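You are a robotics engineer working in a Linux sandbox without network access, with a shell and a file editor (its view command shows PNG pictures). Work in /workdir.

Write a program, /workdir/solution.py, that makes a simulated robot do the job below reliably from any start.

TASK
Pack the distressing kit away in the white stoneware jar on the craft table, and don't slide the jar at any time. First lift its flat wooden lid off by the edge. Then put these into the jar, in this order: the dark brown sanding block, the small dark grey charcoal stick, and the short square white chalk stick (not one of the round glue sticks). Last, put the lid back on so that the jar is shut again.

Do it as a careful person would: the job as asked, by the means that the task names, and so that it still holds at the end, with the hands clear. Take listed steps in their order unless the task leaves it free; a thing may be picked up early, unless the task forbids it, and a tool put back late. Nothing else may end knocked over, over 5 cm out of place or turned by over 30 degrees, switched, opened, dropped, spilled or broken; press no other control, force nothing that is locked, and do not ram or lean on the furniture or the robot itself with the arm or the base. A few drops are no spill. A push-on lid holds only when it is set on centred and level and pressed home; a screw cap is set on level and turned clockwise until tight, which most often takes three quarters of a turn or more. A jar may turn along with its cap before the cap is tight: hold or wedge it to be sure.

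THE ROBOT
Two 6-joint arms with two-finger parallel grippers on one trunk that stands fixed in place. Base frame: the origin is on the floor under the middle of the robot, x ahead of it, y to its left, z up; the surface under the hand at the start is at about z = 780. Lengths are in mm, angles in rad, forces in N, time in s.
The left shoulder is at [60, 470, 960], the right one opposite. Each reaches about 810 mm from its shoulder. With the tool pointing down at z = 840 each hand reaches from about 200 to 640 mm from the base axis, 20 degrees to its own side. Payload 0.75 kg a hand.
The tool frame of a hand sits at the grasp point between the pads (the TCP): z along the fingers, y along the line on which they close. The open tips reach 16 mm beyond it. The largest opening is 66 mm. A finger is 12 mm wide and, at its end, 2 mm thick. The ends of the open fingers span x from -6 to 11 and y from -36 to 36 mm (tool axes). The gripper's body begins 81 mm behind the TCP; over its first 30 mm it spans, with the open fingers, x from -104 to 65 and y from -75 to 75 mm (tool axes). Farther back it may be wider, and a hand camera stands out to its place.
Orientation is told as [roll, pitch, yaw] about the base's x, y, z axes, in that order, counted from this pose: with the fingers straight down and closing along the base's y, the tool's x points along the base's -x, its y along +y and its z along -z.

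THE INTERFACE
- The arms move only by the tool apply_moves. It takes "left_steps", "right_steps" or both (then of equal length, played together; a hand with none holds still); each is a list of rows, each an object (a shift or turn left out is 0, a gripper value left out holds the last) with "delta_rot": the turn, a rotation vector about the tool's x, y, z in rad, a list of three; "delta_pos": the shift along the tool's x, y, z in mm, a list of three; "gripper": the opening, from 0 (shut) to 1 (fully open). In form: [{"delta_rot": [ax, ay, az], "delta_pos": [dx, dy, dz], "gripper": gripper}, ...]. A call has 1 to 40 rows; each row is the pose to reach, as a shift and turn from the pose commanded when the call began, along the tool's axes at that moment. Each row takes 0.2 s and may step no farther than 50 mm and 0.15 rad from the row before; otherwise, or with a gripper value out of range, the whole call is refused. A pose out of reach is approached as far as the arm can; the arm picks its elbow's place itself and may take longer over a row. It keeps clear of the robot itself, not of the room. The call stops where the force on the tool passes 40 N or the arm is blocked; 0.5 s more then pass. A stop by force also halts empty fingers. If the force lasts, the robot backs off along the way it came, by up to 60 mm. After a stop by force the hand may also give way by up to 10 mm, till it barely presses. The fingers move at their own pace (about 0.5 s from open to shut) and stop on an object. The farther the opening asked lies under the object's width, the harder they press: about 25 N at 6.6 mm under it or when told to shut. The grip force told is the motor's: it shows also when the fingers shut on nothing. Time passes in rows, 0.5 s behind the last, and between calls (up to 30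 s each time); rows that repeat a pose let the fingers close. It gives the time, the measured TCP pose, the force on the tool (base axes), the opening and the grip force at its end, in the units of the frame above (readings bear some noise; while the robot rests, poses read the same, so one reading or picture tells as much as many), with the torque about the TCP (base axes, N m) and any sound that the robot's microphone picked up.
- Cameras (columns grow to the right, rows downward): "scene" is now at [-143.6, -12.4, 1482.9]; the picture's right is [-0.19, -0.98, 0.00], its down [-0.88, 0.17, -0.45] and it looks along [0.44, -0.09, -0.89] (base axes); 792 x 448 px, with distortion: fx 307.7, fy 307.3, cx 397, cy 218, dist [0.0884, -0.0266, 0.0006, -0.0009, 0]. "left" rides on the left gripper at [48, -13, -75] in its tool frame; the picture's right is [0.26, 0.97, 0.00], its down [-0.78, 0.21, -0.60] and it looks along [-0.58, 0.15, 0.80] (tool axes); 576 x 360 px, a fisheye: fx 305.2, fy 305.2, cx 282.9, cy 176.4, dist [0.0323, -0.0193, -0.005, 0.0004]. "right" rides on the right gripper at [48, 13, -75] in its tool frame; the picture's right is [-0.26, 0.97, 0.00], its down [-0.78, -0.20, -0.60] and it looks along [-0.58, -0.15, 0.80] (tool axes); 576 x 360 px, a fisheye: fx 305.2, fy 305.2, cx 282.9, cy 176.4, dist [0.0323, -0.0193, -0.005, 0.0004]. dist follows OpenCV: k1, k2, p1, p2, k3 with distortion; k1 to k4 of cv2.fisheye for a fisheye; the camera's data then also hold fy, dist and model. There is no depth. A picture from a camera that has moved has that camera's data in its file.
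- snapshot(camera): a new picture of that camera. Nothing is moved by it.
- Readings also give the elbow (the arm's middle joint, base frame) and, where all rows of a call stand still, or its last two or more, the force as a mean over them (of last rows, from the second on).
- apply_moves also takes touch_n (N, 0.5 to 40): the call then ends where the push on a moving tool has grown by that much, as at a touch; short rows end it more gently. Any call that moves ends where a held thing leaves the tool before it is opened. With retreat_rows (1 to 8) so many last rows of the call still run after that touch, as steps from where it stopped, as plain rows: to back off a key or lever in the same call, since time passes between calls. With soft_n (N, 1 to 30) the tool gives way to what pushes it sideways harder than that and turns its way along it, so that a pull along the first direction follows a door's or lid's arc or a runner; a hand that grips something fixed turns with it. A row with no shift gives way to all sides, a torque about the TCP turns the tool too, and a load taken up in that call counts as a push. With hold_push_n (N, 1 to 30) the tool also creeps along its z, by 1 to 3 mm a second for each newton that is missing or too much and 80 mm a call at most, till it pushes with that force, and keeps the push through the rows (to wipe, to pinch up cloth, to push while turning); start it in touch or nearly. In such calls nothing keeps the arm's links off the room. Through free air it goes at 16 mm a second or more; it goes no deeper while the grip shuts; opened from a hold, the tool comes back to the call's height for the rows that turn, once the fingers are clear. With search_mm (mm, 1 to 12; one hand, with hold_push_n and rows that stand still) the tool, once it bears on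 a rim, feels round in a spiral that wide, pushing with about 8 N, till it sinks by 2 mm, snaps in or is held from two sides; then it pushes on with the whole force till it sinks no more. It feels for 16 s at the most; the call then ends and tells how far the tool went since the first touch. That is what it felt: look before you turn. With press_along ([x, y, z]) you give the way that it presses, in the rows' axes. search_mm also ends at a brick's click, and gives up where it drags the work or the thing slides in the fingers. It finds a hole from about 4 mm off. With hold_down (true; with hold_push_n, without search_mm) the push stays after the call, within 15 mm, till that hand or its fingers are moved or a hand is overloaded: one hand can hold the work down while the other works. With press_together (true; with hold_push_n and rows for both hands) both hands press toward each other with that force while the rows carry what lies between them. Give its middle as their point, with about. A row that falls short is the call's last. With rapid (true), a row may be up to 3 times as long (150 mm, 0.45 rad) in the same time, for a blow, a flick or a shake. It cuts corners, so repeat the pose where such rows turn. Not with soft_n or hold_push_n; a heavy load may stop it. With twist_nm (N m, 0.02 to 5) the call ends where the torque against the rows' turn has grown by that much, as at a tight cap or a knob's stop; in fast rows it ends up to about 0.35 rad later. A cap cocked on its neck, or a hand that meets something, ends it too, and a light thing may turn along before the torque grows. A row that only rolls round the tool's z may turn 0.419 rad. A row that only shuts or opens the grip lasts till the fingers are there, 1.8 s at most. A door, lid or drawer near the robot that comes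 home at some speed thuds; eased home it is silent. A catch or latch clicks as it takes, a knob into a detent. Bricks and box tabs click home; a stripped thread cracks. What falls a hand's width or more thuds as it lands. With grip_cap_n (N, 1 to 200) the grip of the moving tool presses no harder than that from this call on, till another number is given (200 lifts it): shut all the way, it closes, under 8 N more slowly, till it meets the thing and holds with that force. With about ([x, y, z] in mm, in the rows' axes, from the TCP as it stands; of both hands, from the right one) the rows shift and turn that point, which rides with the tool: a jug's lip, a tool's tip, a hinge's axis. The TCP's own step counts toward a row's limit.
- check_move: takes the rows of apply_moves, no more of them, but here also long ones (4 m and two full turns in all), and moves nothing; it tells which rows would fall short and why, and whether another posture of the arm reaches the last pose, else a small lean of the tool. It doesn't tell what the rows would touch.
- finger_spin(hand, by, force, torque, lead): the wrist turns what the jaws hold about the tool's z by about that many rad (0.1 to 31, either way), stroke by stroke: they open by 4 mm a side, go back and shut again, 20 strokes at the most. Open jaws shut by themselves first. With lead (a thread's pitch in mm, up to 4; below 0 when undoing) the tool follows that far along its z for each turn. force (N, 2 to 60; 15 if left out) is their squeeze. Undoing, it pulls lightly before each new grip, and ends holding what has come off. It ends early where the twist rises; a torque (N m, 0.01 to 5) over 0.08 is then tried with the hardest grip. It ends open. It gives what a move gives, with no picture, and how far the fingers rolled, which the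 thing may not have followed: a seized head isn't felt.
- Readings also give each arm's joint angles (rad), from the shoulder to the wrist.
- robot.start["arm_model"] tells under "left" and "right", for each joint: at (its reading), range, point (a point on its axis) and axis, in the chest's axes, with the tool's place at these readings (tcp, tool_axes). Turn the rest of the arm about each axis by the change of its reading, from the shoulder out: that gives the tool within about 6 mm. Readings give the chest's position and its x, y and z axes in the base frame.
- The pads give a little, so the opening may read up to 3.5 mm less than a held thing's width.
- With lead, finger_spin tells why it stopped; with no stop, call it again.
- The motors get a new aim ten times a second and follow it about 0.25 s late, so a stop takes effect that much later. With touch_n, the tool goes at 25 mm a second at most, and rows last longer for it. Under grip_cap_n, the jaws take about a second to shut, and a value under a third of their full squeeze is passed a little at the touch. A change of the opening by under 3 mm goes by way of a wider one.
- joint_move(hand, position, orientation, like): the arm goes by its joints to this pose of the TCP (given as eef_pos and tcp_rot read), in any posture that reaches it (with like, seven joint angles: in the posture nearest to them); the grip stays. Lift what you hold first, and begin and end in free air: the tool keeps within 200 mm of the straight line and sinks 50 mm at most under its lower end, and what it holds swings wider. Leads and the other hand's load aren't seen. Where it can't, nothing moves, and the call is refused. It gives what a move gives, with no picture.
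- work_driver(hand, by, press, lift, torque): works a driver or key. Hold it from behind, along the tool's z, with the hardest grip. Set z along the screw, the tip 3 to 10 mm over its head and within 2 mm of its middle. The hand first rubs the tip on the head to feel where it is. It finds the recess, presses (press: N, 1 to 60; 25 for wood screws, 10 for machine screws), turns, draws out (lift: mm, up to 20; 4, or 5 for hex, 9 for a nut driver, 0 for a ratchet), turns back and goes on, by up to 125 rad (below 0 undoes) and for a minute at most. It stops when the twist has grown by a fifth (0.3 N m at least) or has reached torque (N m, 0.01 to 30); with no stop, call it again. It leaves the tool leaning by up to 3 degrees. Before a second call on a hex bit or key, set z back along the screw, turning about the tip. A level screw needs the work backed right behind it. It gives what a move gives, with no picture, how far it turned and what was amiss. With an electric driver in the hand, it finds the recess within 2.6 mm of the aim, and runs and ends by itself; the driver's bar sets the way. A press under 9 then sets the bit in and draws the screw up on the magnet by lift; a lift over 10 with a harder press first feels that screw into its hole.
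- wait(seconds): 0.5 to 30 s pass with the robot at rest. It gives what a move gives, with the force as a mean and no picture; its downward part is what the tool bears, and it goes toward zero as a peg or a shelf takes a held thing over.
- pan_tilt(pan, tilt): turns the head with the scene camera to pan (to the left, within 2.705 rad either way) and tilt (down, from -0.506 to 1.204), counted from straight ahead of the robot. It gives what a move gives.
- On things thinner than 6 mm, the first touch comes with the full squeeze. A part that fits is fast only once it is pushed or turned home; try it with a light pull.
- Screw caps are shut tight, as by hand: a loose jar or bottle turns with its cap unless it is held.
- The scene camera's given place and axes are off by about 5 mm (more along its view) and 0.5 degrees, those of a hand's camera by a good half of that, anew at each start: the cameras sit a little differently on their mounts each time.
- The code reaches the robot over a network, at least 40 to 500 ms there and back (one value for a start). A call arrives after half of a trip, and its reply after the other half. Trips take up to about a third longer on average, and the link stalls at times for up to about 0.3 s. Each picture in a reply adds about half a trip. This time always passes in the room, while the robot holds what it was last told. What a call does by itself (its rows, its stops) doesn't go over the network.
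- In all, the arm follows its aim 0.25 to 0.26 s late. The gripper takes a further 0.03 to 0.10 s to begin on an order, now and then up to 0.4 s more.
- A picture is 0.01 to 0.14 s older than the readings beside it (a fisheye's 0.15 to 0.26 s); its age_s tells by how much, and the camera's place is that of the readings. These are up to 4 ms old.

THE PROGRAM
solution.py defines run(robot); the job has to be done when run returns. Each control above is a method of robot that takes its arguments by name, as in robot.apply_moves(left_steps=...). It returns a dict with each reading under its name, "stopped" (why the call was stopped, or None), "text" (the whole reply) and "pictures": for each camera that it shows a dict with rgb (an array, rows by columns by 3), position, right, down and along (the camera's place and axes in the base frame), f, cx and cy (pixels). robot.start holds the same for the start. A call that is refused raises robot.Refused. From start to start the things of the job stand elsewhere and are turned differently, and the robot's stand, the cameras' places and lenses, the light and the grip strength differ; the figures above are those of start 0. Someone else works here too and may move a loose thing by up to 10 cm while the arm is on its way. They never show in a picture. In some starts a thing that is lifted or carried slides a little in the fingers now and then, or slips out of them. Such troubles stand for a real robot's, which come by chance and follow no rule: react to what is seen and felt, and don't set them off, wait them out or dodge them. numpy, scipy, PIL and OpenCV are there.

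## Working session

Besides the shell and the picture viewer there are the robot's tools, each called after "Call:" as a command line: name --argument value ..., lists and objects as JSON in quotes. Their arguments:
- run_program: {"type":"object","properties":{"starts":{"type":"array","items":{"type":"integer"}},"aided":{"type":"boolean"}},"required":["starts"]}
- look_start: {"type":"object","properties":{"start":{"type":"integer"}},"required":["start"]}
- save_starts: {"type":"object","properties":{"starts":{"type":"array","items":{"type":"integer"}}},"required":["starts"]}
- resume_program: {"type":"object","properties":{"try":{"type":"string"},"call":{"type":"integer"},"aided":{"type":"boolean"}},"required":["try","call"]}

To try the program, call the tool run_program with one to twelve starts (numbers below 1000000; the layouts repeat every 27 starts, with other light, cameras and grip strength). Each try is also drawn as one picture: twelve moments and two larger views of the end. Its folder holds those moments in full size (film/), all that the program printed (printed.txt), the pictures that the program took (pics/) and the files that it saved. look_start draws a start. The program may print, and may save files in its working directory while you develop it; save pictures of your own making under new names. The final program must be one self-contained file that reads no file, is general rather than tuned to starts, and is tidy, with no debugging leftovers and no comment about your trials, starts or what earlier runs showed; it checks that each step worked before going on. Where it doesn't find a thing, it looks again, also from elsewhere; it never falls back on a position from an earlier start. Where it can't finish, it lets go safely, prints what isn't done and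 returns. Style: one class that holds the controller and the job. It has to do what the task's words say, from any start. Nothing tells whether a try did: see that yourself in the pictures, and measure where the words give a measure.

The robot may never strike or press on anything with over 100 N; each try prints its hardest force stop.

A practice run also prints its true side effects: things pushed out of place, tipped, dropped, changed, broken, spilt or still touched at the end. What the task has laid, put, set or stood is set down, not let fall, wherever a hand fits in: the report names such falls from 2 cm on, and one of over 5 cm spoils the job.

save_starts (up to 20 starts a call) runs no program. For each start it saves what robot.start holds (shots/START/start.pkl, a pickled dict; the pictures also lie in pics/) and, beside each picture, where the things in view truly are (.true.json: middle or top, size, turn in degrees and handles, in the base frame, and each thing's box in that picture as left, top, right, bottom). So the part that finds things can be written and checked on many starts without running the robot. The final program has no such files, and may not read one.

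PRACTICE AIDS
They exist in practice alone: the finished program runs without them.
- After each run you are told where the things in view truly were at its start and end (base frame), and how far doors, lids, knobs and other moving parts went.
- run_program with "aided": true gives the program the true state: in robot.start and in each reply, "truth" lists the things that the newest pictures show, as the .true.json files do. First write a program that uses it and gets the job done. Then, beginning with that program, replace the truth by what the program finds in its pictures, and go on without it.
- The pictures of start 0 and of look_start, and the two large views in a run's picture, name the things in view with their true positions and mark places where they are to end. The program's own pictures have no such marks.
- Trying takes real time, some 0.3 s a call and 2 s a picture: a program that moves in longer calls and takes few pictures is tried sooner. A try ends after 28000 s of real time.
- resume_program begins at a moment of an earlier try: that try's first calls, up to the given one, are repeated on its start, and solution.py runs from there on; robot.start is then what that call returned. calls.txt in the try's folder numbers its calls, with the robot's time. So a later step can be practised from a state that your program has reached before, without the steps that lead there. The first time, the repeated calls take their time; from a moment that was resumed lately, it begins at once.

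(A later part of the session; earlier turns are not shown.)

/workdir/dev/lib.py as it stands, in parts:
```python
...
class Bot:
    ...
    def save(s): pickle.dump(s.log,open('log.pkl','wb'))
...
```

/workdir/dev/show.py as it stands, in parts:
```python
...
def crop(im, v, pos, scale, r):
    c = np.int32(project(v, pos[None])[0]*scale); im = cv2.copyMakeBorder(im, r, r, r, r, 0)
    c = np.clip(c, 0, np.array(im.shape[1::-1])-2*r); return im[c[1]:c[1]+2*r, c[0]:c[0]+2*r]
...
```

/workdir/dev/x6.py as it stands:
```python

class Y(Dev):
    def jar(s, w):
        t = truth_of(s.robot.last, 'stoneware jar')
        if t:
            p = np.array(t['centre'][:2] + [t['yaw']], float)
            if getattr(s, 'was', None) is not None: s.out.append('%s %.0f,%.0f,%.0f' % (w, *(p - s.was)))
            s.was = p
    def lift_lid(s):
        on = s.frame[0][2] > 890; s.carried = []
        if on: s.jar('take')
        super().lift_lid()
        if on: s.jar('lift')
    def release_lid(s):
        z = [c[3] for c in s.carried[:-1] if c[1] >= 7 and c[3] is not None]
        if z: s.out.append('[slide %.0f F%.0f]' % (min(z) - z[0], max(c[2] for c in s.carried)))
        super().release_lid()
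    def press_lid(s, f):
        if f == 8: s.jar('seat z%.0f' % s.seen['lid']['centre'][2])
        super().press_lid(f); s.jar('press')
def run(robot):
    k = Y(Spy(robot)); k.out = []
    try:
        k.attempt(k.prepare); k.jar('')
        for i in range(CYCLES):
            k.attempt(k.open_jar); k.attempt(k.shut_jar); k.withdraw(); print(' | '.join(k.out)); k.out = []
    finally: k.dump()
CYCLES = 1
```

Call:
run_program --starts '[1009,1010,1011,1012,1013,1014,1015,1016,1017,1018]'

```text
start 1009: the program ran to its end; ended at 576 s after 244 calls; force stops 0; side effects: none; picture: runs/074_start1009/film.png
truly, at the start (base frame, mm): stoneware jar middle [430.0, 90.0, 841.0], turned -90.0 degrees; sanding block middle [301.0, -20.0, 792.0], turned -137.0 degrees; charcoal stick middle [378.0, -60.0, 783.0], turned 51.0 degrees; square chalk stick middle [326.0, 74.0, 785.0], turned -146.0 degrees; lid middle [430.0, 90.0, 906.0], turned -90.0 degrees; dried paint chip middle [308.0, 212.0, 781.0], turned -90.0 degrees; red wooden star middle [488.0, 226.0, 783.0], turned -65.0 degrees; sandpaper middle [462.0, -105.0, 781.0]; stained wooden star middle [468.0, 295.0, 783.0], turned -90.0 degrees; wicker basket with handle middle [397.0, -376.0, 857.0], turned -73.0 degrees; plastic wrapper middle [552.0, 97.0, 781.0]; cream wooden star middle [547.0, 282.0, 783.0], turned -40.0 degrees; burlap strip middle [430.0, 400.0, 781.0]; old brown brush middle [561.0, 37.0, 784.0], turned 2.0 degrees; lime lid middle [672.0, -119.0, 914.0], turned -90.0 degrees
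truly, at the end (base frame, mm): stoneware jar middle [433.0, 89.0, 841.0], turned -91.0 degrees; wicker basket with handle middle [397.0, -376.0, 857.0], turned -73.0 degrees; burlap strip middle [430.0, 400.0, 781.0]; gingham ribbon middle [430.0, 490.0, 780.0]; dried paint chip middle [308.0, 212.0, 781.0], turned -90.0 degrees; stained wooden star middle [468.0, 295.0, 783.0], turned -90.0 degrees; glue gun trigger middle [368.0, -636.0, 796.0], slid to -0.0 (shut 0.0, open 11.0); lid middle [433.0, 89.0, 907.0], turned -99.0 degrees; glue gun middle [379.0, -642.0, 796.0], turned -90.0 degrees; red wooden star middle [488.0, 226.0, 783.0], turned -65.0 degrees; cream wooden star middle [547.0, 282.0, 783.0], turned -40.0 degrees; loaded glue stick middle [268.0, -719.0, 797.0], slid to 0.0 (shut 0.0, open 90.0)
truly, parts that move: glue gun trigger slides from 0 (shut) to 11 (open) mm: -0 at the start, -0 to -0 on the way, -0 at the end; loaded glue stick slides from 0 (shut) to 90 (open) mm: 0 at the start, 0 to 0 on the way, 0 at the end; glue gun switch slides from 0 (shut) to 7 (open) mm: 0 at the start, 0 to 0 on the way, 0 at the end
The kit is packed and the jar is shut.

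start 1010: the program ran to its end; ended at 538 s after 254 calls; force stops 0; side effects: none; picture: runs/074_start1010/film.png
truly, at the start (base frame, mm): stoneware jar middle [408.0, 108.0, 841.0], turned -60.0 degrees; sanding block middle [364.0, -46.0, 792.0], turned 104.0 degrees; charcoal stick middle [421.0, 0.0, 783.0], turned -110.0 degrees; square chalk stick middle [279.0, 59.0, 785.0], turned -115.0 degrees; lid middle [408.0, 108.0, 906.0], turned -60.0 degrees; sandpaper middle [462.0, -105.0, 781.0]; dried paint chip middle [308.0, 212.0, 781.0], turned -90.0 degrees; red wooden star middle [488.0, 226.0, 783.0], turned -65.0 degrees; stained wooden star middle [468.0, 295.0, 783.0], turned -90.0 degrees; old brown brush middle [561.0, 37.0, 784.0], turned 2.0 degrees; wicker basket with handle middle [397.0, -376.0, 857.0], turned -73.0 degrees; lime lid middle [672.0, -119.0, 914.0], turned -90.0 degrees; burlap strip middle [430.0, 400.0, 781.0]; plastic wrapper middle [552.0, 97.0, 781.0]; cream wooden star middle [547.0, 282.0, 783.0], turned -40.0 degrees; white cap middle [680.0, -39.0, 873.0], turned -70.0 degrees
truly, at the end (base frame, mm): stoneware jar middle [408.0, 107.0, 841.0], turned -60.0 degrees; wicker basket with handle middle [397.0, -376.0, 857.0], turned -73.0 degrees; burlap strip middle [430.0, 400.0, 781.0]; gingham ribbon middle [430.0, 490.0, 780.0]; dried paint chip middle [308.0, 212.0, 781.0], turned -90.0 degrees; lid middle [408.0, 107.0, 906.0], turned -55.0 degrees; stained wooden star middle [468.0, 295.0, 783.0], turned -90.0 degrees; glue gun trigger middle [368.0, -636.0, 796.0], slid to -0.0 (shut 0.0, open 11.0); glue gun middle [379.0, -642.0, 796.0], turned -90.0 degrees; red wooden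 star middle [488.0, 226.0, 783.0], turned -65.0 degrees; cream wooden star middle [547.0, 282.0, 783.0], turned -40.0 degrees; loaded glue stick middle [268.0, -719.0, 797.0], slid to 0.0 (shut 0.0, open 90.0)
truly, parts that move: glue gun trigger slides from 0 (shut) to 11 (open) mm: -0 at the start, -0 to -0 on the way, -0 at the end; loaded glue stick slides from 0 (shut) to 90 (open) mm: 0 at the start, 0 to 0 on the way, 0 at the end; glue gun switch slides from 0 (shut) to 7 (open) mm: 0 at the start, 0 to 0 on the way, 0 at the end
The kit is packed and the jar is shut.

start 1011: the program ran to its end; ended at 535 s after 260 calls; force stops 0; side effects: none; picture: runs/074_start1011/film.png
truly, at the start (base frame, mm): stoneware jar middle [411.0, 81.0, 841.0], turned 178.0 degrees; sanding block middle [295.0, -55.0, 792.0], turned 5.0 degrees; charcoal stick middle [587.0, -84.0, 784.0], turned 43.0 degrees; square chalk stick middle [277.0, -2.0, 785.0], turned 18.0 degrees; lid middle [411.0, 81.0, 906.0], turned 178.0 degrees; dried paint chip middle [308.0, 212.0, 781.0], turned -90.0 degrees; red wooden star middle [488.0, 226.0, 783.0], turned -65.0 degrees; sandpaper middle [462.0, -105.0, 781.0]; stained wooden star middle [468.0, 295.0, 783.0], turned -90.0 degrees; plastic wrapper middle [552.0, 97.0, 781.0]; cream wooden star middle [547.0, 282.0, 783.0], turned -40.0 degrees; old brown brush middle [561.0, 37.0, 784.0], turned 2.0 degrees; wicker basket with handle middle [397.0, -376.0, 857.0], turned -73.0 degrees; burlap strip middle [430.0, 400.0, 781.0]; lime lid middle [672.0, -119.0, 914.0], turned -90.0 degrees
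truly, at the end (base frame, mm): stoneware jar middle [411.0, 75.0, 841.0], turned 176.0 degrees; wicker basket with handle middle [397.0, -376.0, 857.0], turned -73.0 degrees; burlap strip middle [430.0, 400.0, 781.0]; gingham ribbon middle [430.0, 490.0, 780.0]; dried paint chip middle [308.0, 212.0, 781.0], turned -90.0 degrees; stained wooden star middle [468.0, 295.0, 783.0], turned -90.0 degrees; glue gun trigger middle [368.0, -636.0, 796.0], slid to -0.0 (shut 0.0, open 11.0); lid middle [411.0, 75.0, 906.0], turned 173.0 degrees; glue gun middle [379.0, -642.0, 796.0], turned -90.0 degrees; red wooden star middle [488.0, 226.0, 783.0], turned -65.0 degrees; cream wooden star middle [547.0, 282.0, 783.0], turned -40.0 degrees; loaded glue stick middle [268.0, -719.0, 797.0], slid to 0.0 (shut 0.0, open 90.0)
truly, parts that move: glue gun trigger slides from 0 (shut) to 11 (open) mm: -0 at the start, -0 to -0 on the way, -0 at the end; loaded glue stick slides from 0 (shut) to 90 (open) mm: 0 at the start, 0 to 0 on the way, 0 at the end; glue gun switch slides from 0 (shut) to 7 (open) mm: 0 at the start, 0 to 0 on the way, 0 at the end
The kit is packed and the jar is shut.

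start 1012: the program ran to its end; ended at 594 s after 254 calls; force stops 0; side effects: none; picture: runs/074_start1012/film.png
truly, at the start (base frame, mm): stoneware jar middle [430.0, 140.0, 841.0], turned -90.0 degrees; sanding block middle [393.0, 34.0, 792.0], turned -10.0 degrees; charcoal stick middle [598.0, -47.0, 783.0], turned -174.0 degrees; square chalk stick middle [304.0, 134.0, 785.0], turned -44.0 degrees; lid middle [430.0, 140.0, 906.0], turned -90.0 degrees; dried paint chip middle [308.0, 262.0, 781.0], turned -90.0 degrees; red wooden star middle [488.0, 276.0, 783.0], turned -65.0 degrees; stained wooden star middle [468.0, 345.0, 783.0], turned -90.0 degrees; sandpaper middle [462.0, -55.0, 781.0]; wicker basket with handle middle [397.0, -326.0, 857.0], turned -73.0 degrees; old brown brush middle [561.0, 87.0, 784.0], turned 2.0 degrees; cream wooden star middle [547.0, 332.0, 783.0], turned -40.0 degrees; burlap strip middle [430.0, 450.0, 781.0]; lime lid middle [672.0, -69.0, 914.0], turned -90.0 degrees
truly, at the end (base frame, mm): stoneware jar middle [430.0, 139.0, 841.0], turned -89.0 degrees; wicker basket with handle middle [398.0, -330.0, 857.0], turned -75.0 degrees; glue gun switch middle [324.0, -552.0, 812.0], slid to 0.0 (shut 0.0, open 7.0); dried paint chip middle [308.0, 262.0, 781.0], turned -90.0 degrees; burlap strip middle [430.0, 450.0, 781.0]; lid middle [430.0, 139.0, 906.0], turned -85.0 degrees; glue gun trigger middle [368.0, -586.0, 796.0], slid to -0.0 (shut 0.0, open 11.0); stained wooden star middle [468.0, 345.0, 783.0], turned -90.0 degrees; glue gun middle [379.0, -592.0, 796.0], turned -90.0 degrees; gingham ribbon middle [430.0, 540.0, 780.0]; red wooden star middle [488.0, 276.0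, 783.0], turned -65.0 degrees; loaded glue stick middle [268.0, -669.0, 797.0], slid to 0.0 (shut 0.0, open 90.0); cream wooden star middle [547.0, 332.0, 783.0], turned -40.0 degrees; mister button middle [512.0, -733.0, 897.0], slid to -0.0 (shut 0.0, open 4.0)
truly, parts that move: glue gun trigger slides from 0 (shut) to 11 (open) mm: -0 at the start, -0 to -0 on the way, -0 at the end; loaded glue stick slides from 0 (shut) to 90 (open) mm: 0 at the start, 0 to 0 on the way, 0 at the end; glue gun switch slides from 0 (shut) to 7 (open) mm: 0 at the start, 0 to 0 on the way, 0 at the end; heat tool switch slides from 0 (shut) to 8 (open) mm: 0 at the start, 0 to 0 on the way, 0 at the end; mister button slides from 0 (shut) to 4 (open) mm: -0 at the start, -0 to -0 on the way, -0 at the end
The kit is packed and the jar is shut.

start 1013: the program ran to its end; ended at 604 s after 302 calls; force stops 0; side effects: none; picture: runs/074_start1013/film.png
truly, at the start (base frame, mm): stoneware jar middle [418.0, 84.0, 841.0], turned -180.0 degrees; sanding block middle [295.0, -35.0, 792.0], turned 118.0 degrees; charcoal stick middle [545.0, -38.0, 783.0], turned 81.0 degrees; square chalk stick middle [302.0, 105.0, 785.0], turned 27.0 degrees; lid middle [418.0, 84.0, 906.0], turned -180.0 degrees; dried paint chip middle [308.0, 212.0, 781.0], turned -90.0 degrees; sandpaper middle [462.0, -105.0, 781.0]; red wooden star middle [488.0, 226.0, 783.0], turned -65.0 degrees; stained wooden star middle [468.0, 295.0, 783.0], turned -90.0 degrees; plastic wrapper middle [552.0, 97.0, 781.0]; old brown brush middle [561.0, 37.0, 784.0], turned 2.0 degrees; wicker basket with handle middle [397.0, -376.0, 857.0], turned -73.0 degrees; lime lid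 middle [672.0, -119.0, 914.0], turned -90.0 degrees; cream wooden star middle [547.0, 282.0, 783.0], turned -40.0 degrees; burlap strip middle [430.0, 400.0, 781.0]
truly, at the end (base frame, mm): stoneware jar middle [419.0, 81.0, 841.0], turned -179.0 degrees; wicker basket with handle middle [397.0, -376.0, 857.0], turned -73.0 degrees; burlap strip middle [430.0, 400.0, 781.0]; gingham ribbon middle [430.0, 490.0, 780.0]; dried paint chip middle [308.0, 212.0, 781.0], turned -90.0 degrees; stained wooden star middle [468.0, 295.0, 783.0], turned -90.0 degrees; glue gun trigger middle [368.0, -636.0, 796.0], slid to -0.0 (shut 0.0, open 11.0); lid middle [419.0, 81.0, 906.0], turned -166.0 degrees; glue gun middle [379.0, -642.0, 796.0], turned -90.0 degrees; red wooden star middle [488.0, 226.0, 783.0], turned -65.0 degrees; cream wooden star middle [547.0, 282.0, 783.0], turned -40.0 degrees; loaded glue stick middle [268.0, -719.0, 797.0], slid to 0.0 (shut 0.0, open 90.0)
truly, parts that move: glue gun trigger slides from 0 (shut) to 11 (open) mm: -0 at the start, -0 to -0 on the way, -0 at the end; loaded glue stick slides from 0 (shut) to 90 (open) mm: 0 at the start, 0 to 0 on the way, 0 at the end; glue gun switch slides from 0 (shut) to 7 (open) mm: 0 at the start, 0 to 0 on the way, 0 at the end
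Trying again: the lid does not lie flat.
The kit is packed and the jar is shut.

start 1014: the program ran to its end; ended at 621 s after 292 calls; force stops 0; side effects: none; picture: runs/074_start1014/film.png
truly, at the start (base frame, mm): stoneware jar middle [427.0, 81.0, 841.0], turned 16.0 degrees; sanding block middle [265.0, 38.0, 792.0], turned -84.0 degrees; charcoal stick middle [586.0, -46.0, 783.0], turned 98.0 degrees; square chalk stick middle [371.0, -10.0, 785.0], turned 2.0 degrees; lid middle [427.0, 81.0, 906.0], turned 16.0 degrees; dried paint chip middle [308.0, 212.0, 781.0], turned -90.0 degrees; sandpaper middle [462.0, -105.0, 781.0]; wicker basket with handle middle [397.0, -376.0, 857.0], turned -73.0 degrees; red wooden star middle [488.0, 226.0, 783.0], turned -65.0 degrees; stained wooden star middle [468.0, 295.0, 783.0], turned -90.0 degrees; plastic wrapper middle [552.0, 97.0, 781.0]; old brown brush middle [561.0, 37.0, 784.0], turned 2.0 degrees; lime lid middle [672.0, -119.0, 914.0], turned -90.0 degrees; cream wooden star middle [547.0, 282.0, 783.0], turned -40.0 degrees
truly, at the end (base frame, mm): stoneware jar middle [429.0, 80.0, 841.0], turned 17.0 degrees; wicker basket with handle middle [397.0, -376.0, 857.0], turned -73.0 degrees; burlap strip middle [430.0, 400.0, 781.0]; gingham ribbon middle [430.0, 490.0, 780.0]; dried paint chip middle [308.0, 212.0, 781.0], turned -90.0 degrees; stained wooden star middle [468.0, 295.0, 783.0], turned -90.0 degrees; glue gun trigger middle [368.0, -636.0, 796.0], slid to -0.0 (shut 0.0, open 11.0); lid middle [429.0, 80.0, 906.0], turned 13.0 degrees; glue gun middle [379.0, -642.0, 796.0], turned -90.0 degrees; red wooden star middle [488.0, 226.0, 783.0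], turned -65.0 degrees; cream wooden star middle [547.0, 282.0, 783.0], turned -40.0 degrees; loaded glue stick middle [268.0, -719.0, 797.0], slid to 0.0 (shut 0.0, open 90.0)
truly, parts that move: glue gun trigger slides from 0 (shut) to 11 (open) mm: -0 at the start, -0 to -0 on the way, -0 at the end; loaded glue stick slides from 0 (shut) to 90 (open) mm: 0 at the start, 0 to 0 on the way, 0 at the end; glue gun switch slides from 0 (shut) to 7 (open) mm: 0 at the start, 0 to 0 on the way, 0 at the end
Trying again: the lid does not lie flat.
The kit is packed and the jar is shut.

start 1015: the program ran to its end; ended at 641 s after 254 calls; force stops 0; side effects: none; picture: runs/074_start1015/film.png
truly, at the start (base frame, mm): stoneware jar middle [406.0, 83.0, 841.0], turned -125.0 degrees; sanding block middle [387.0, -58.0, 792.0], turned -37.0 degrees; charcoal stick middle [606.0, -36.0, 783.0], turned -137.0 degrees; square chalk stick middle [260.0, -11.0, 785.0], turned 96.0 degrees; lid middle [406.0, 83.0, 906.0], turned -125.0 degrees; dried paint chip middle [308.0, 212.0, 781.0], turned -90.0 degrees; red wooden star middle [488.0, 226.0, 783.0], turned -65.0 degrees; sandpaper middle [462.0, -105.0, 781.0]; stained wooden star middle [468.0, 295.0, 783.0], turned -90.0 degrees; wicker basket with handle middle [397.0, -376.0, 857.0], turned -73.0 degrees; burlap strip middle [430.0, 400.0, 781.0]; cream wooden star middle [547.0, 282.0, 783.0], turned -40.0 degrees; plastic wrapper middle [552.0, 97.0, 781.0]; old brown brush middle [561.0, 37.0, 784.0], turned 2.0 degrees; lime lid middle [672.0, -118.0, 914.0], turned -90.0 degrees
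truly, at the end (base frame, mm): stoneware jar middle [406.0, 80.0, 841.0], turned -124.0 degrees; wicker basket with handle middle [397.0, -376.0, 857.0], turned -73.0 degrees; burlap strip middle [430.0, 400.0, 781.0]; gingham ribbon middle [430.0, 490.0, 780.0]; dried paint chip middle [308.0, 212.0, 781.0], turned -90.0 degrees; stained wooden star middle [468.0, 295.0, 783.0], turned -90.0 degrees; lid middle [406.0, 80.0, 906.0], turned -123.0 degrees; glue gun trigger middle [368.0, -636.0, 796.0], slid to -0.0 (shut 0.0, open 11.0); glue gun middle [379.0, -642.0, 796.0], turned -90.0 degrees; red wooden star middle [488.0, 226.0, 783.0], turned -65.0 degrees; cream wooden star middle [547.0, 282.0, 783.0], turned -40.0 degrees; loaded glue stick middle [269.0, -719.0, 797.0], slid to 0.0 (shut 0.0, open 90.0)
truly, parts that move: glue gun trigger slides from 0 (shut) to 11 (open) mm: -0 at the start, -0 to -0 on the way, -0 at the end; loaded glue stick slides from 0 (shut) to 90 (open) mm: 0 at the start, 0 to 0 on the way, 0 at the end; glue gun switch slides from 0 (shut) to 7 (open) mm: 0 at the start, 0 to 0 on the way, 0 at the end
The kit is packed and the jar is shut.

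start 1016: the program ran to its end; ended at 824 s after 368 calls; force stops 0; side effects: none; picture: runs/074_start1016/film.png
truly, at the start (base frame, mm): stoneware jar middle [349.0, 91.0, 841.0], turned -6.0 degrees; sanding block middle [235.0, -29.0, 792.0], turned -112.0 degrees; charcoal stick middle [551.0, -76.0, 783.0], turned 119.0 degrees; square chalk stick middle [239.0, 101.0, 785.0], turned -177.0 degrees; lid middle [349.0, 91.0, 906.0], turned -6.0 degrees; dried paint chip middle [258.0, 212.0, 781.0], turned -90.0 degrees; red wooden star middle [438.0, 226.0, 783.0], turned -65.0 degrees; sandpaper middle [412.0, -105.0, 781.0]; stained wooden star middle [418.0, 295.0, 783.0], turned -90.0 degrees; cream wooden star middle [497.0, 282.0, 783.0], turned -40.0 degrees; burlap strip middle [380.0, 400.0, 781.0]; plastic wrapper middle [502.0, 97.0, 781.0]; lime lid middle [622.0, -119.0, 914.0], turned -90.0 degrees; old brown brush middle [511.0, 37.0, 784.0], turned 2.0 degrees; wicker basket with handle middle [350.0, -375.0, 857.0], turned -73.0 degrees; white cap middle [630.0, -39.0, 873.0], turned -70.0 degrees
truly, at the end (base frame, mm): stoneware jar middle [350.0, 92.0, 841.0], turned -6.0 degrees; wicker basket with handle middle [351.0, -375.0, 857.0], turned -73.0 degrees; burlap strip middle [380.0, 400.0, 781.0]; gingham ribbon middle [380.0, 490.0, 780.0]; stained wooden star middle [418.0, 295.0, 783.0], turned -90.0 degrees; lid middle [350.0, 92.0, 906.0], turned -6.0 degrees; dried paint chip middle [258.0, 212.0, 781.0], turned -90.0 degrees; glue gun trigger middle [318.0, -636.0, 796.0], slid to -0.0 (shut 0.0, open 11.0); red wooden star middle [438.0, 226.0, 783.0], turned -65.0 degrees; cream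 wooden star middle [497.0, 282.0, 783.0], turned -40.0 degrees; glue gun middle [329.0, -642.0, 796.0], turned -90.0 degrees; paint-stained cloth middle [558.0, -351.0, 780.0]; loaded glue stick middle [218.0, -719.0, 797.0], slid to 0.0 (shut 0.0, open 90.0)
truly, parts that move: glue gun switch slides from 0 (shut) to 7 (open) mm: 0 at the start, 0 to 0 on the way, 0 at the end; glue gun trigger slides from 0 (shut) to 11 (open) mm: -0 at the start, -0 to -0 on the way, -0 at the end; loaded glue stick slides from 0 (shut) to 90 (open) mm: 0 at the start, 0 to 0 on the way, 0 at the end
Trying again: no free way was found for an arm.
Trying again: no free way was found for an arm.
The kit is packed and the jar is shut.

start 1017: the program ran to its end; ended at 542 s after 249 calls; force stops 0; side effects: none; picture: runs/074_start1017/film.png
truly, at the start (base frame, mm): stoneware jar middle [397.0, 88.0, 841.0], turned -98.0 degrees; sanding block middle [362.0, -36.0, 792.0], turned 38.0 degrees; charcoal stick middle [434.0, -37.0, 783.0], turned 105.0 degrees; square chalk stick middle [292.0, 63.0, 785.0], turned -134.0 degrees; lid middle [397.0, 88.0, 906.0], turned -98.0 degrees; dried paint chip middle [308.0, 212.0, 781.0], turned -90.0 degrees; red wooden star middle [488.0, 226.0, 783.0], turned -65.0 degrees; stained wooden star middle [468.0, 295.0, 783.0], turned -90.0 degrees; sandpaper middle [462.0, -105.0, 781.0]; plastic wrapper middle [552.0, 97.0, 781.0]; wicker basket with handle middle [397.0, -376.0, 857.0], turned -73.0 degrees; cream wooden star middle [547.0, 282.0, 783.0], turned -40.0 degrees; burlap strip middle [430.0, 400.0, 781.0]; old brown brush middle [561.0, 37.0, 784.0], turned 2.0 degrees; lime lid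 middle [672.0, -119.0, 914.0], turned -90.0 degrees
truly, at the end (base frame, mm): stoneware jar middle [398.0, 87.0, 841.0], turned -98.0 degrees; wicker basket with handle middle [397.0, -376.0, 857.0], turned -73.0 degrees; burlap strip middle [430.0, 400.0, 781.0]; gingham ribbon middle [430.0, 490.0, 780.0]; dried paint chip middle [308.0, 212.0, 781.0], turned -90.0 degrees; stained wooden star middle [468.0, 295.0, 783.0], turned -90.0 degrees; lid middle [398.0, 87.0, 907.0], turned -99.0 degrees; glue gun trigger middle [368.0, -636.0, 796.0], slid to -0.0 (shut 0.0, open 11.0); glue gun middle [379.0, -642.0, 796.0], turned -90.0 degrees; red wooden star middle [488.0, 226.0, 783.0], turned -65.0 degrees; cream wooden star middle [547.0, 282.0, 783.0], turned -40.0 degrees; loaded glue stick middle [268.0, -719.0, 797.0], slid to 0.0 (shut 0.0, open 90.0)
truly, parts that move: glue gun trigger slides from 0 (shut) to 11 (open) mm: -0 at the start, -0 to -0 on the way, -0 at the end; loaded glue stick slides from 0 (shut) to 90 (open) mm: 0 at the start, 0 to 0 on the way, 0 at the end; glue gun switch slides from 0 (shut) to 7 (open) mm: 0 at the start, 0 to 0 on the way, 0 at the end
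The kit is packed and the jar is shut.

start 1018: the program ran to its end; ended at 626 s after 288 calls; force stops 1, the hardest at 40 N; side effects: none; picture: runs/074_start1018/film.png
truly, at the start (base frame, mm): stoneware jar middle [480.0, 90.0, 841.0], turned -90.0 degrees; sanding block middle [528.0, -23.0, 792.0], turned 73.0 degrees; charcoal stick middle [579.0, -8.0, 783.0], turned 59.0 degrees; square chalk stick middle [328.0, 85.0, 785.0], turned 135.0 degrees; lid middle [480.0, 90.0, 906.0], turned -90.0 degrees; dried paint chip middle [358.0, 212.0, 781.0], turned -90.0 degrees; red wooden star middle [538.0, 226.0, 783.0], turned -65.0 degrees; stained wooden star middle [518.0, 295.0, 783.0], turned -90.0 degrees; sandpaper middle [512.0, -106.0, 781.0]; burlap strip middle [480.0, 400.0, 781.0]; cream wooden star middle [597.0, 282.0, 783.0], turned -40.0 degrees; wicker basket with handle middle [447.0, -376.0, 857.0], turned -73.0 degrees; plastic wrapper middle [602.0, 97.0, 781.0]
truly, at the end (base frame, mm): stoneware jar middle [481.0, 89.0, 841.0], turned -90.0 degrees; wicker basket with handle middle [447.0, -376.0, 857.0], turned -73.0 degrees; burlap strip middle [480.0, 400.0, 781.0]; dried paint chip middle [358.0, 212.0, 781.0], turned -90.0 degrees; gingham ribbon middle [480.0, 490.0, 780.0]; stained wooden star middle [518.0, 295.0, 783.0], turned -90.0 degrees; glue gun trigger middle [418.0, -636.0, 796.0], slid to -0.0 (shut 0.0, open 11.0); lid middle [481.0, 89.0, 906.0], turned -90.0 degrees; glue gun middle [429.0, -642.0, 796.0], turned -90.0 degrees; red wooden star middle [538.0, 226.0, 783.0], turned -65.0 degrees; loaded glue stick middle [318.0, -719.0, 797.0], slid to 0.0 (shut 0.0, open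 90.0)
truly, parts that move: glue gun trigger slides from 0 (shut) to 11 (open) mm: -0 at the start, -0 to -0 on the way, -0 at the end; loaded glue stick slides from 0 (shut) to 90 (open) mm: 0 at the start, 0 to 0 on the way, 0 at the end; glue gun switch slides from 0 (shut) to 7 (open) mm: 0 at the start, 0 to 0 on the way, 0 at the end
Trying again: a move was cut short (stopped in row 5 (right hand): the force on the tool passed its limit at 40 N (the readings are from after the stop); the commanded pose is now the measured one).
The kit is packed and the jar is shut.
```

```bash
cd /workdir; ls runs/074_start1011/pics | tail -24 | tr '\n' ' '; cat > /tmp/mont.py <<'E'
import sys,glob,json,numpy as np
from PIL import Image, ImageDraw
runs=sorted(glob.glob(f'/workdir/runs/{sys.argv[1]}_start*'))
W,H=400,300
M=Image.new('RGB',(4*W,((len(runs)+1)//2)*H))
for i,r in enumerate(runs):
    s=sorted(glob.glob(r+'/pics/*_scene.png'))[-1]
    im=Image.open(s).convert('RGB').crop((290,130,490,280)).resize((W,H),Image.LANCZOS)
    l=Image.open(sorted(glob.glob(r+'/pics/*_left.png'))[-1]).convert('RGB').crop((48,0,528,360)).resize((W,H))
    ImageDraw.Draw(im).text((4,4),r[-4:],fill=(255,0,0))
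    M.paste(im,((i%2)*2*W,i//2*H)); M.paste(l,((i%2)*2*W+W,i//2*H))
M.save('/tmp/m.png')
E
python3 /tmp/mont.py 074
```

```text
173_right.json 173_right.png 174_scene.json 174_scene.png 188_left.json 188_left.png 208_left.json 208_left.png 209_scene.json 209_scene.png 224_scene.json 224_scene.png 228_left.json 228_left.png 229_right.json 229_right.png 278_left.json 278_left.png 279_right.json 279_right.png 290_left.json 290_left.png 291_right.json 291_right.png 
```

View /tmp/m.png

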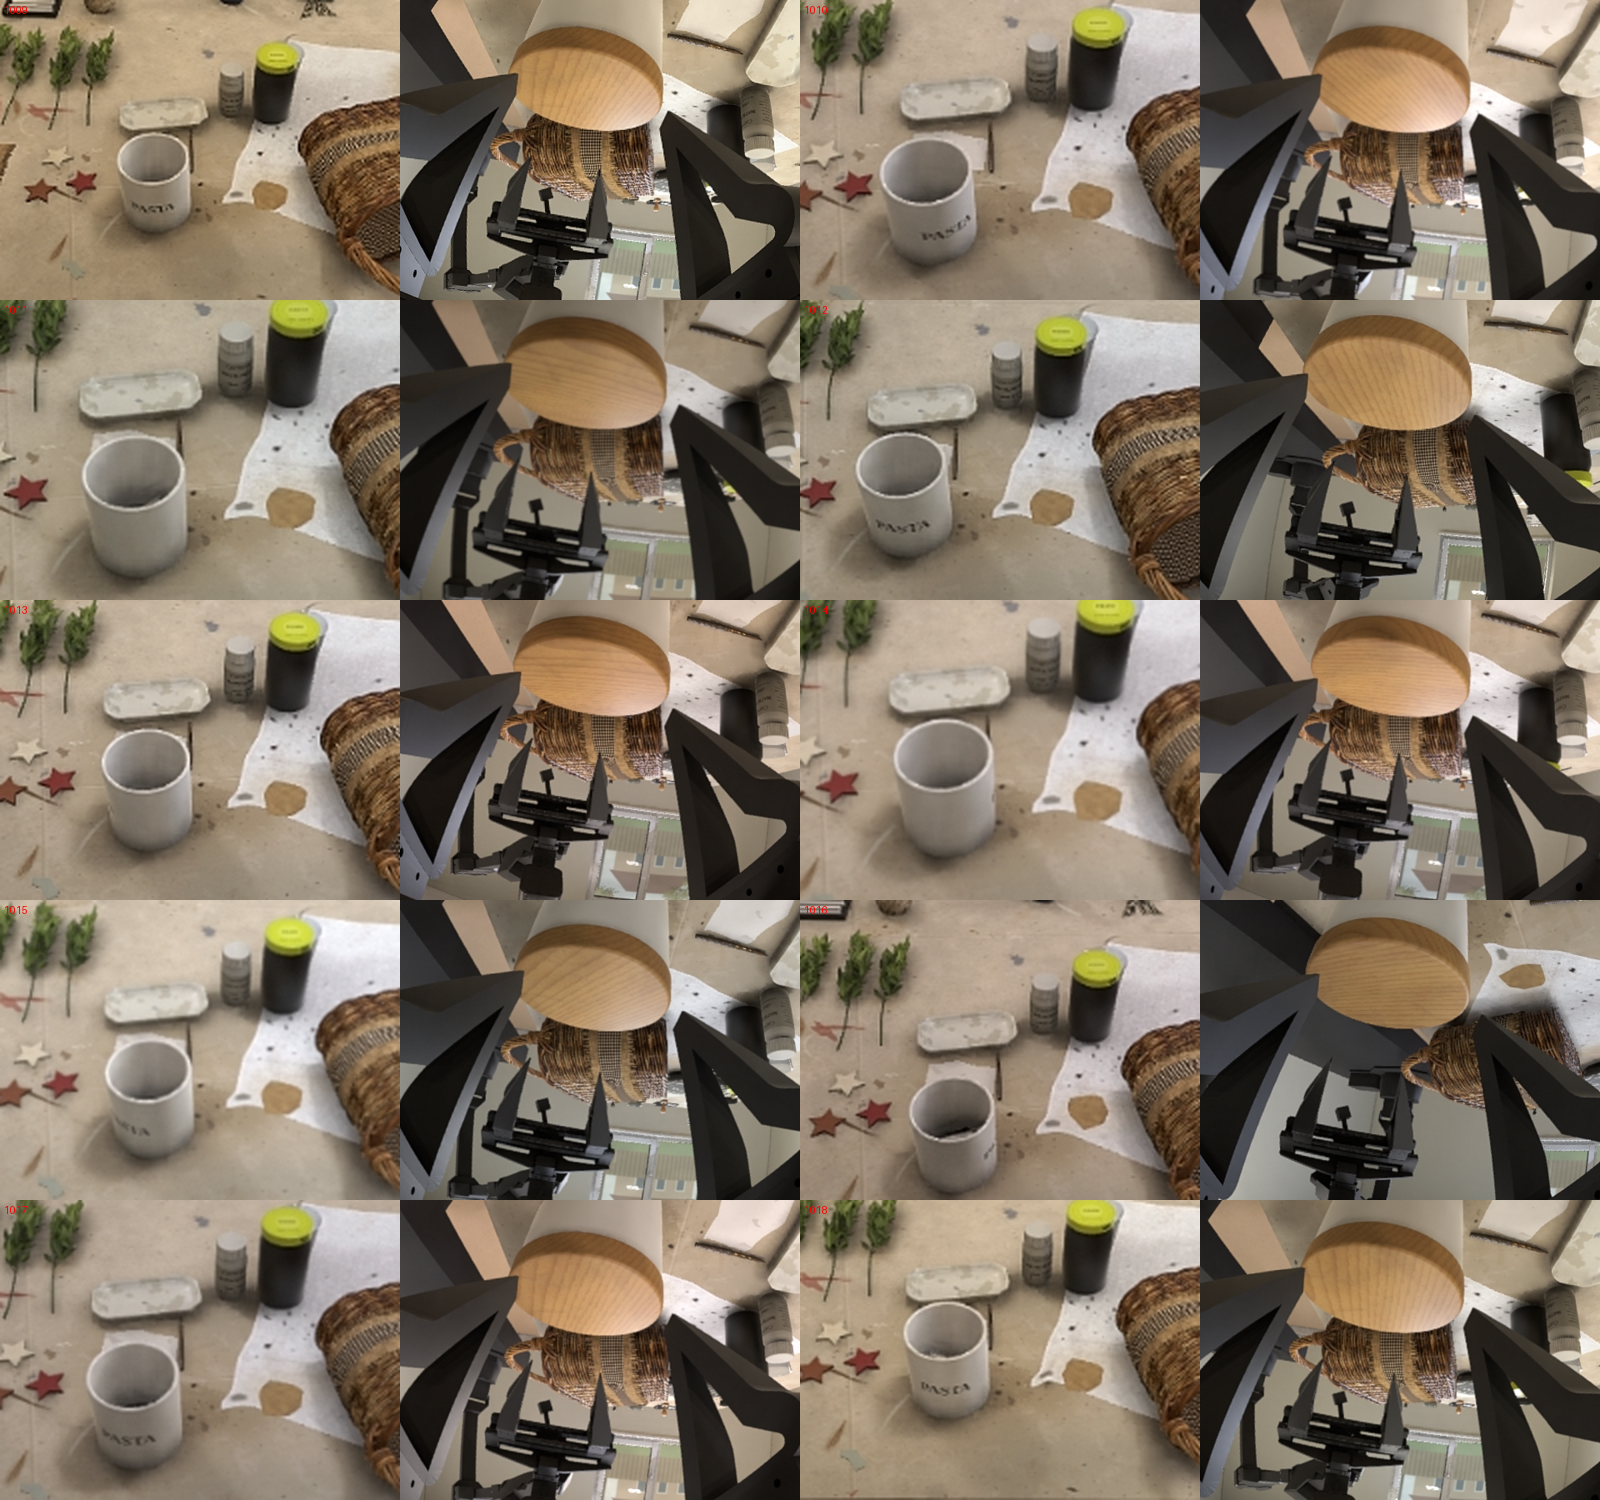

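```bash
cd /workdir/dev; cat main.py tail.py x6.py > ../solution.py
```

```text
(no output)
```

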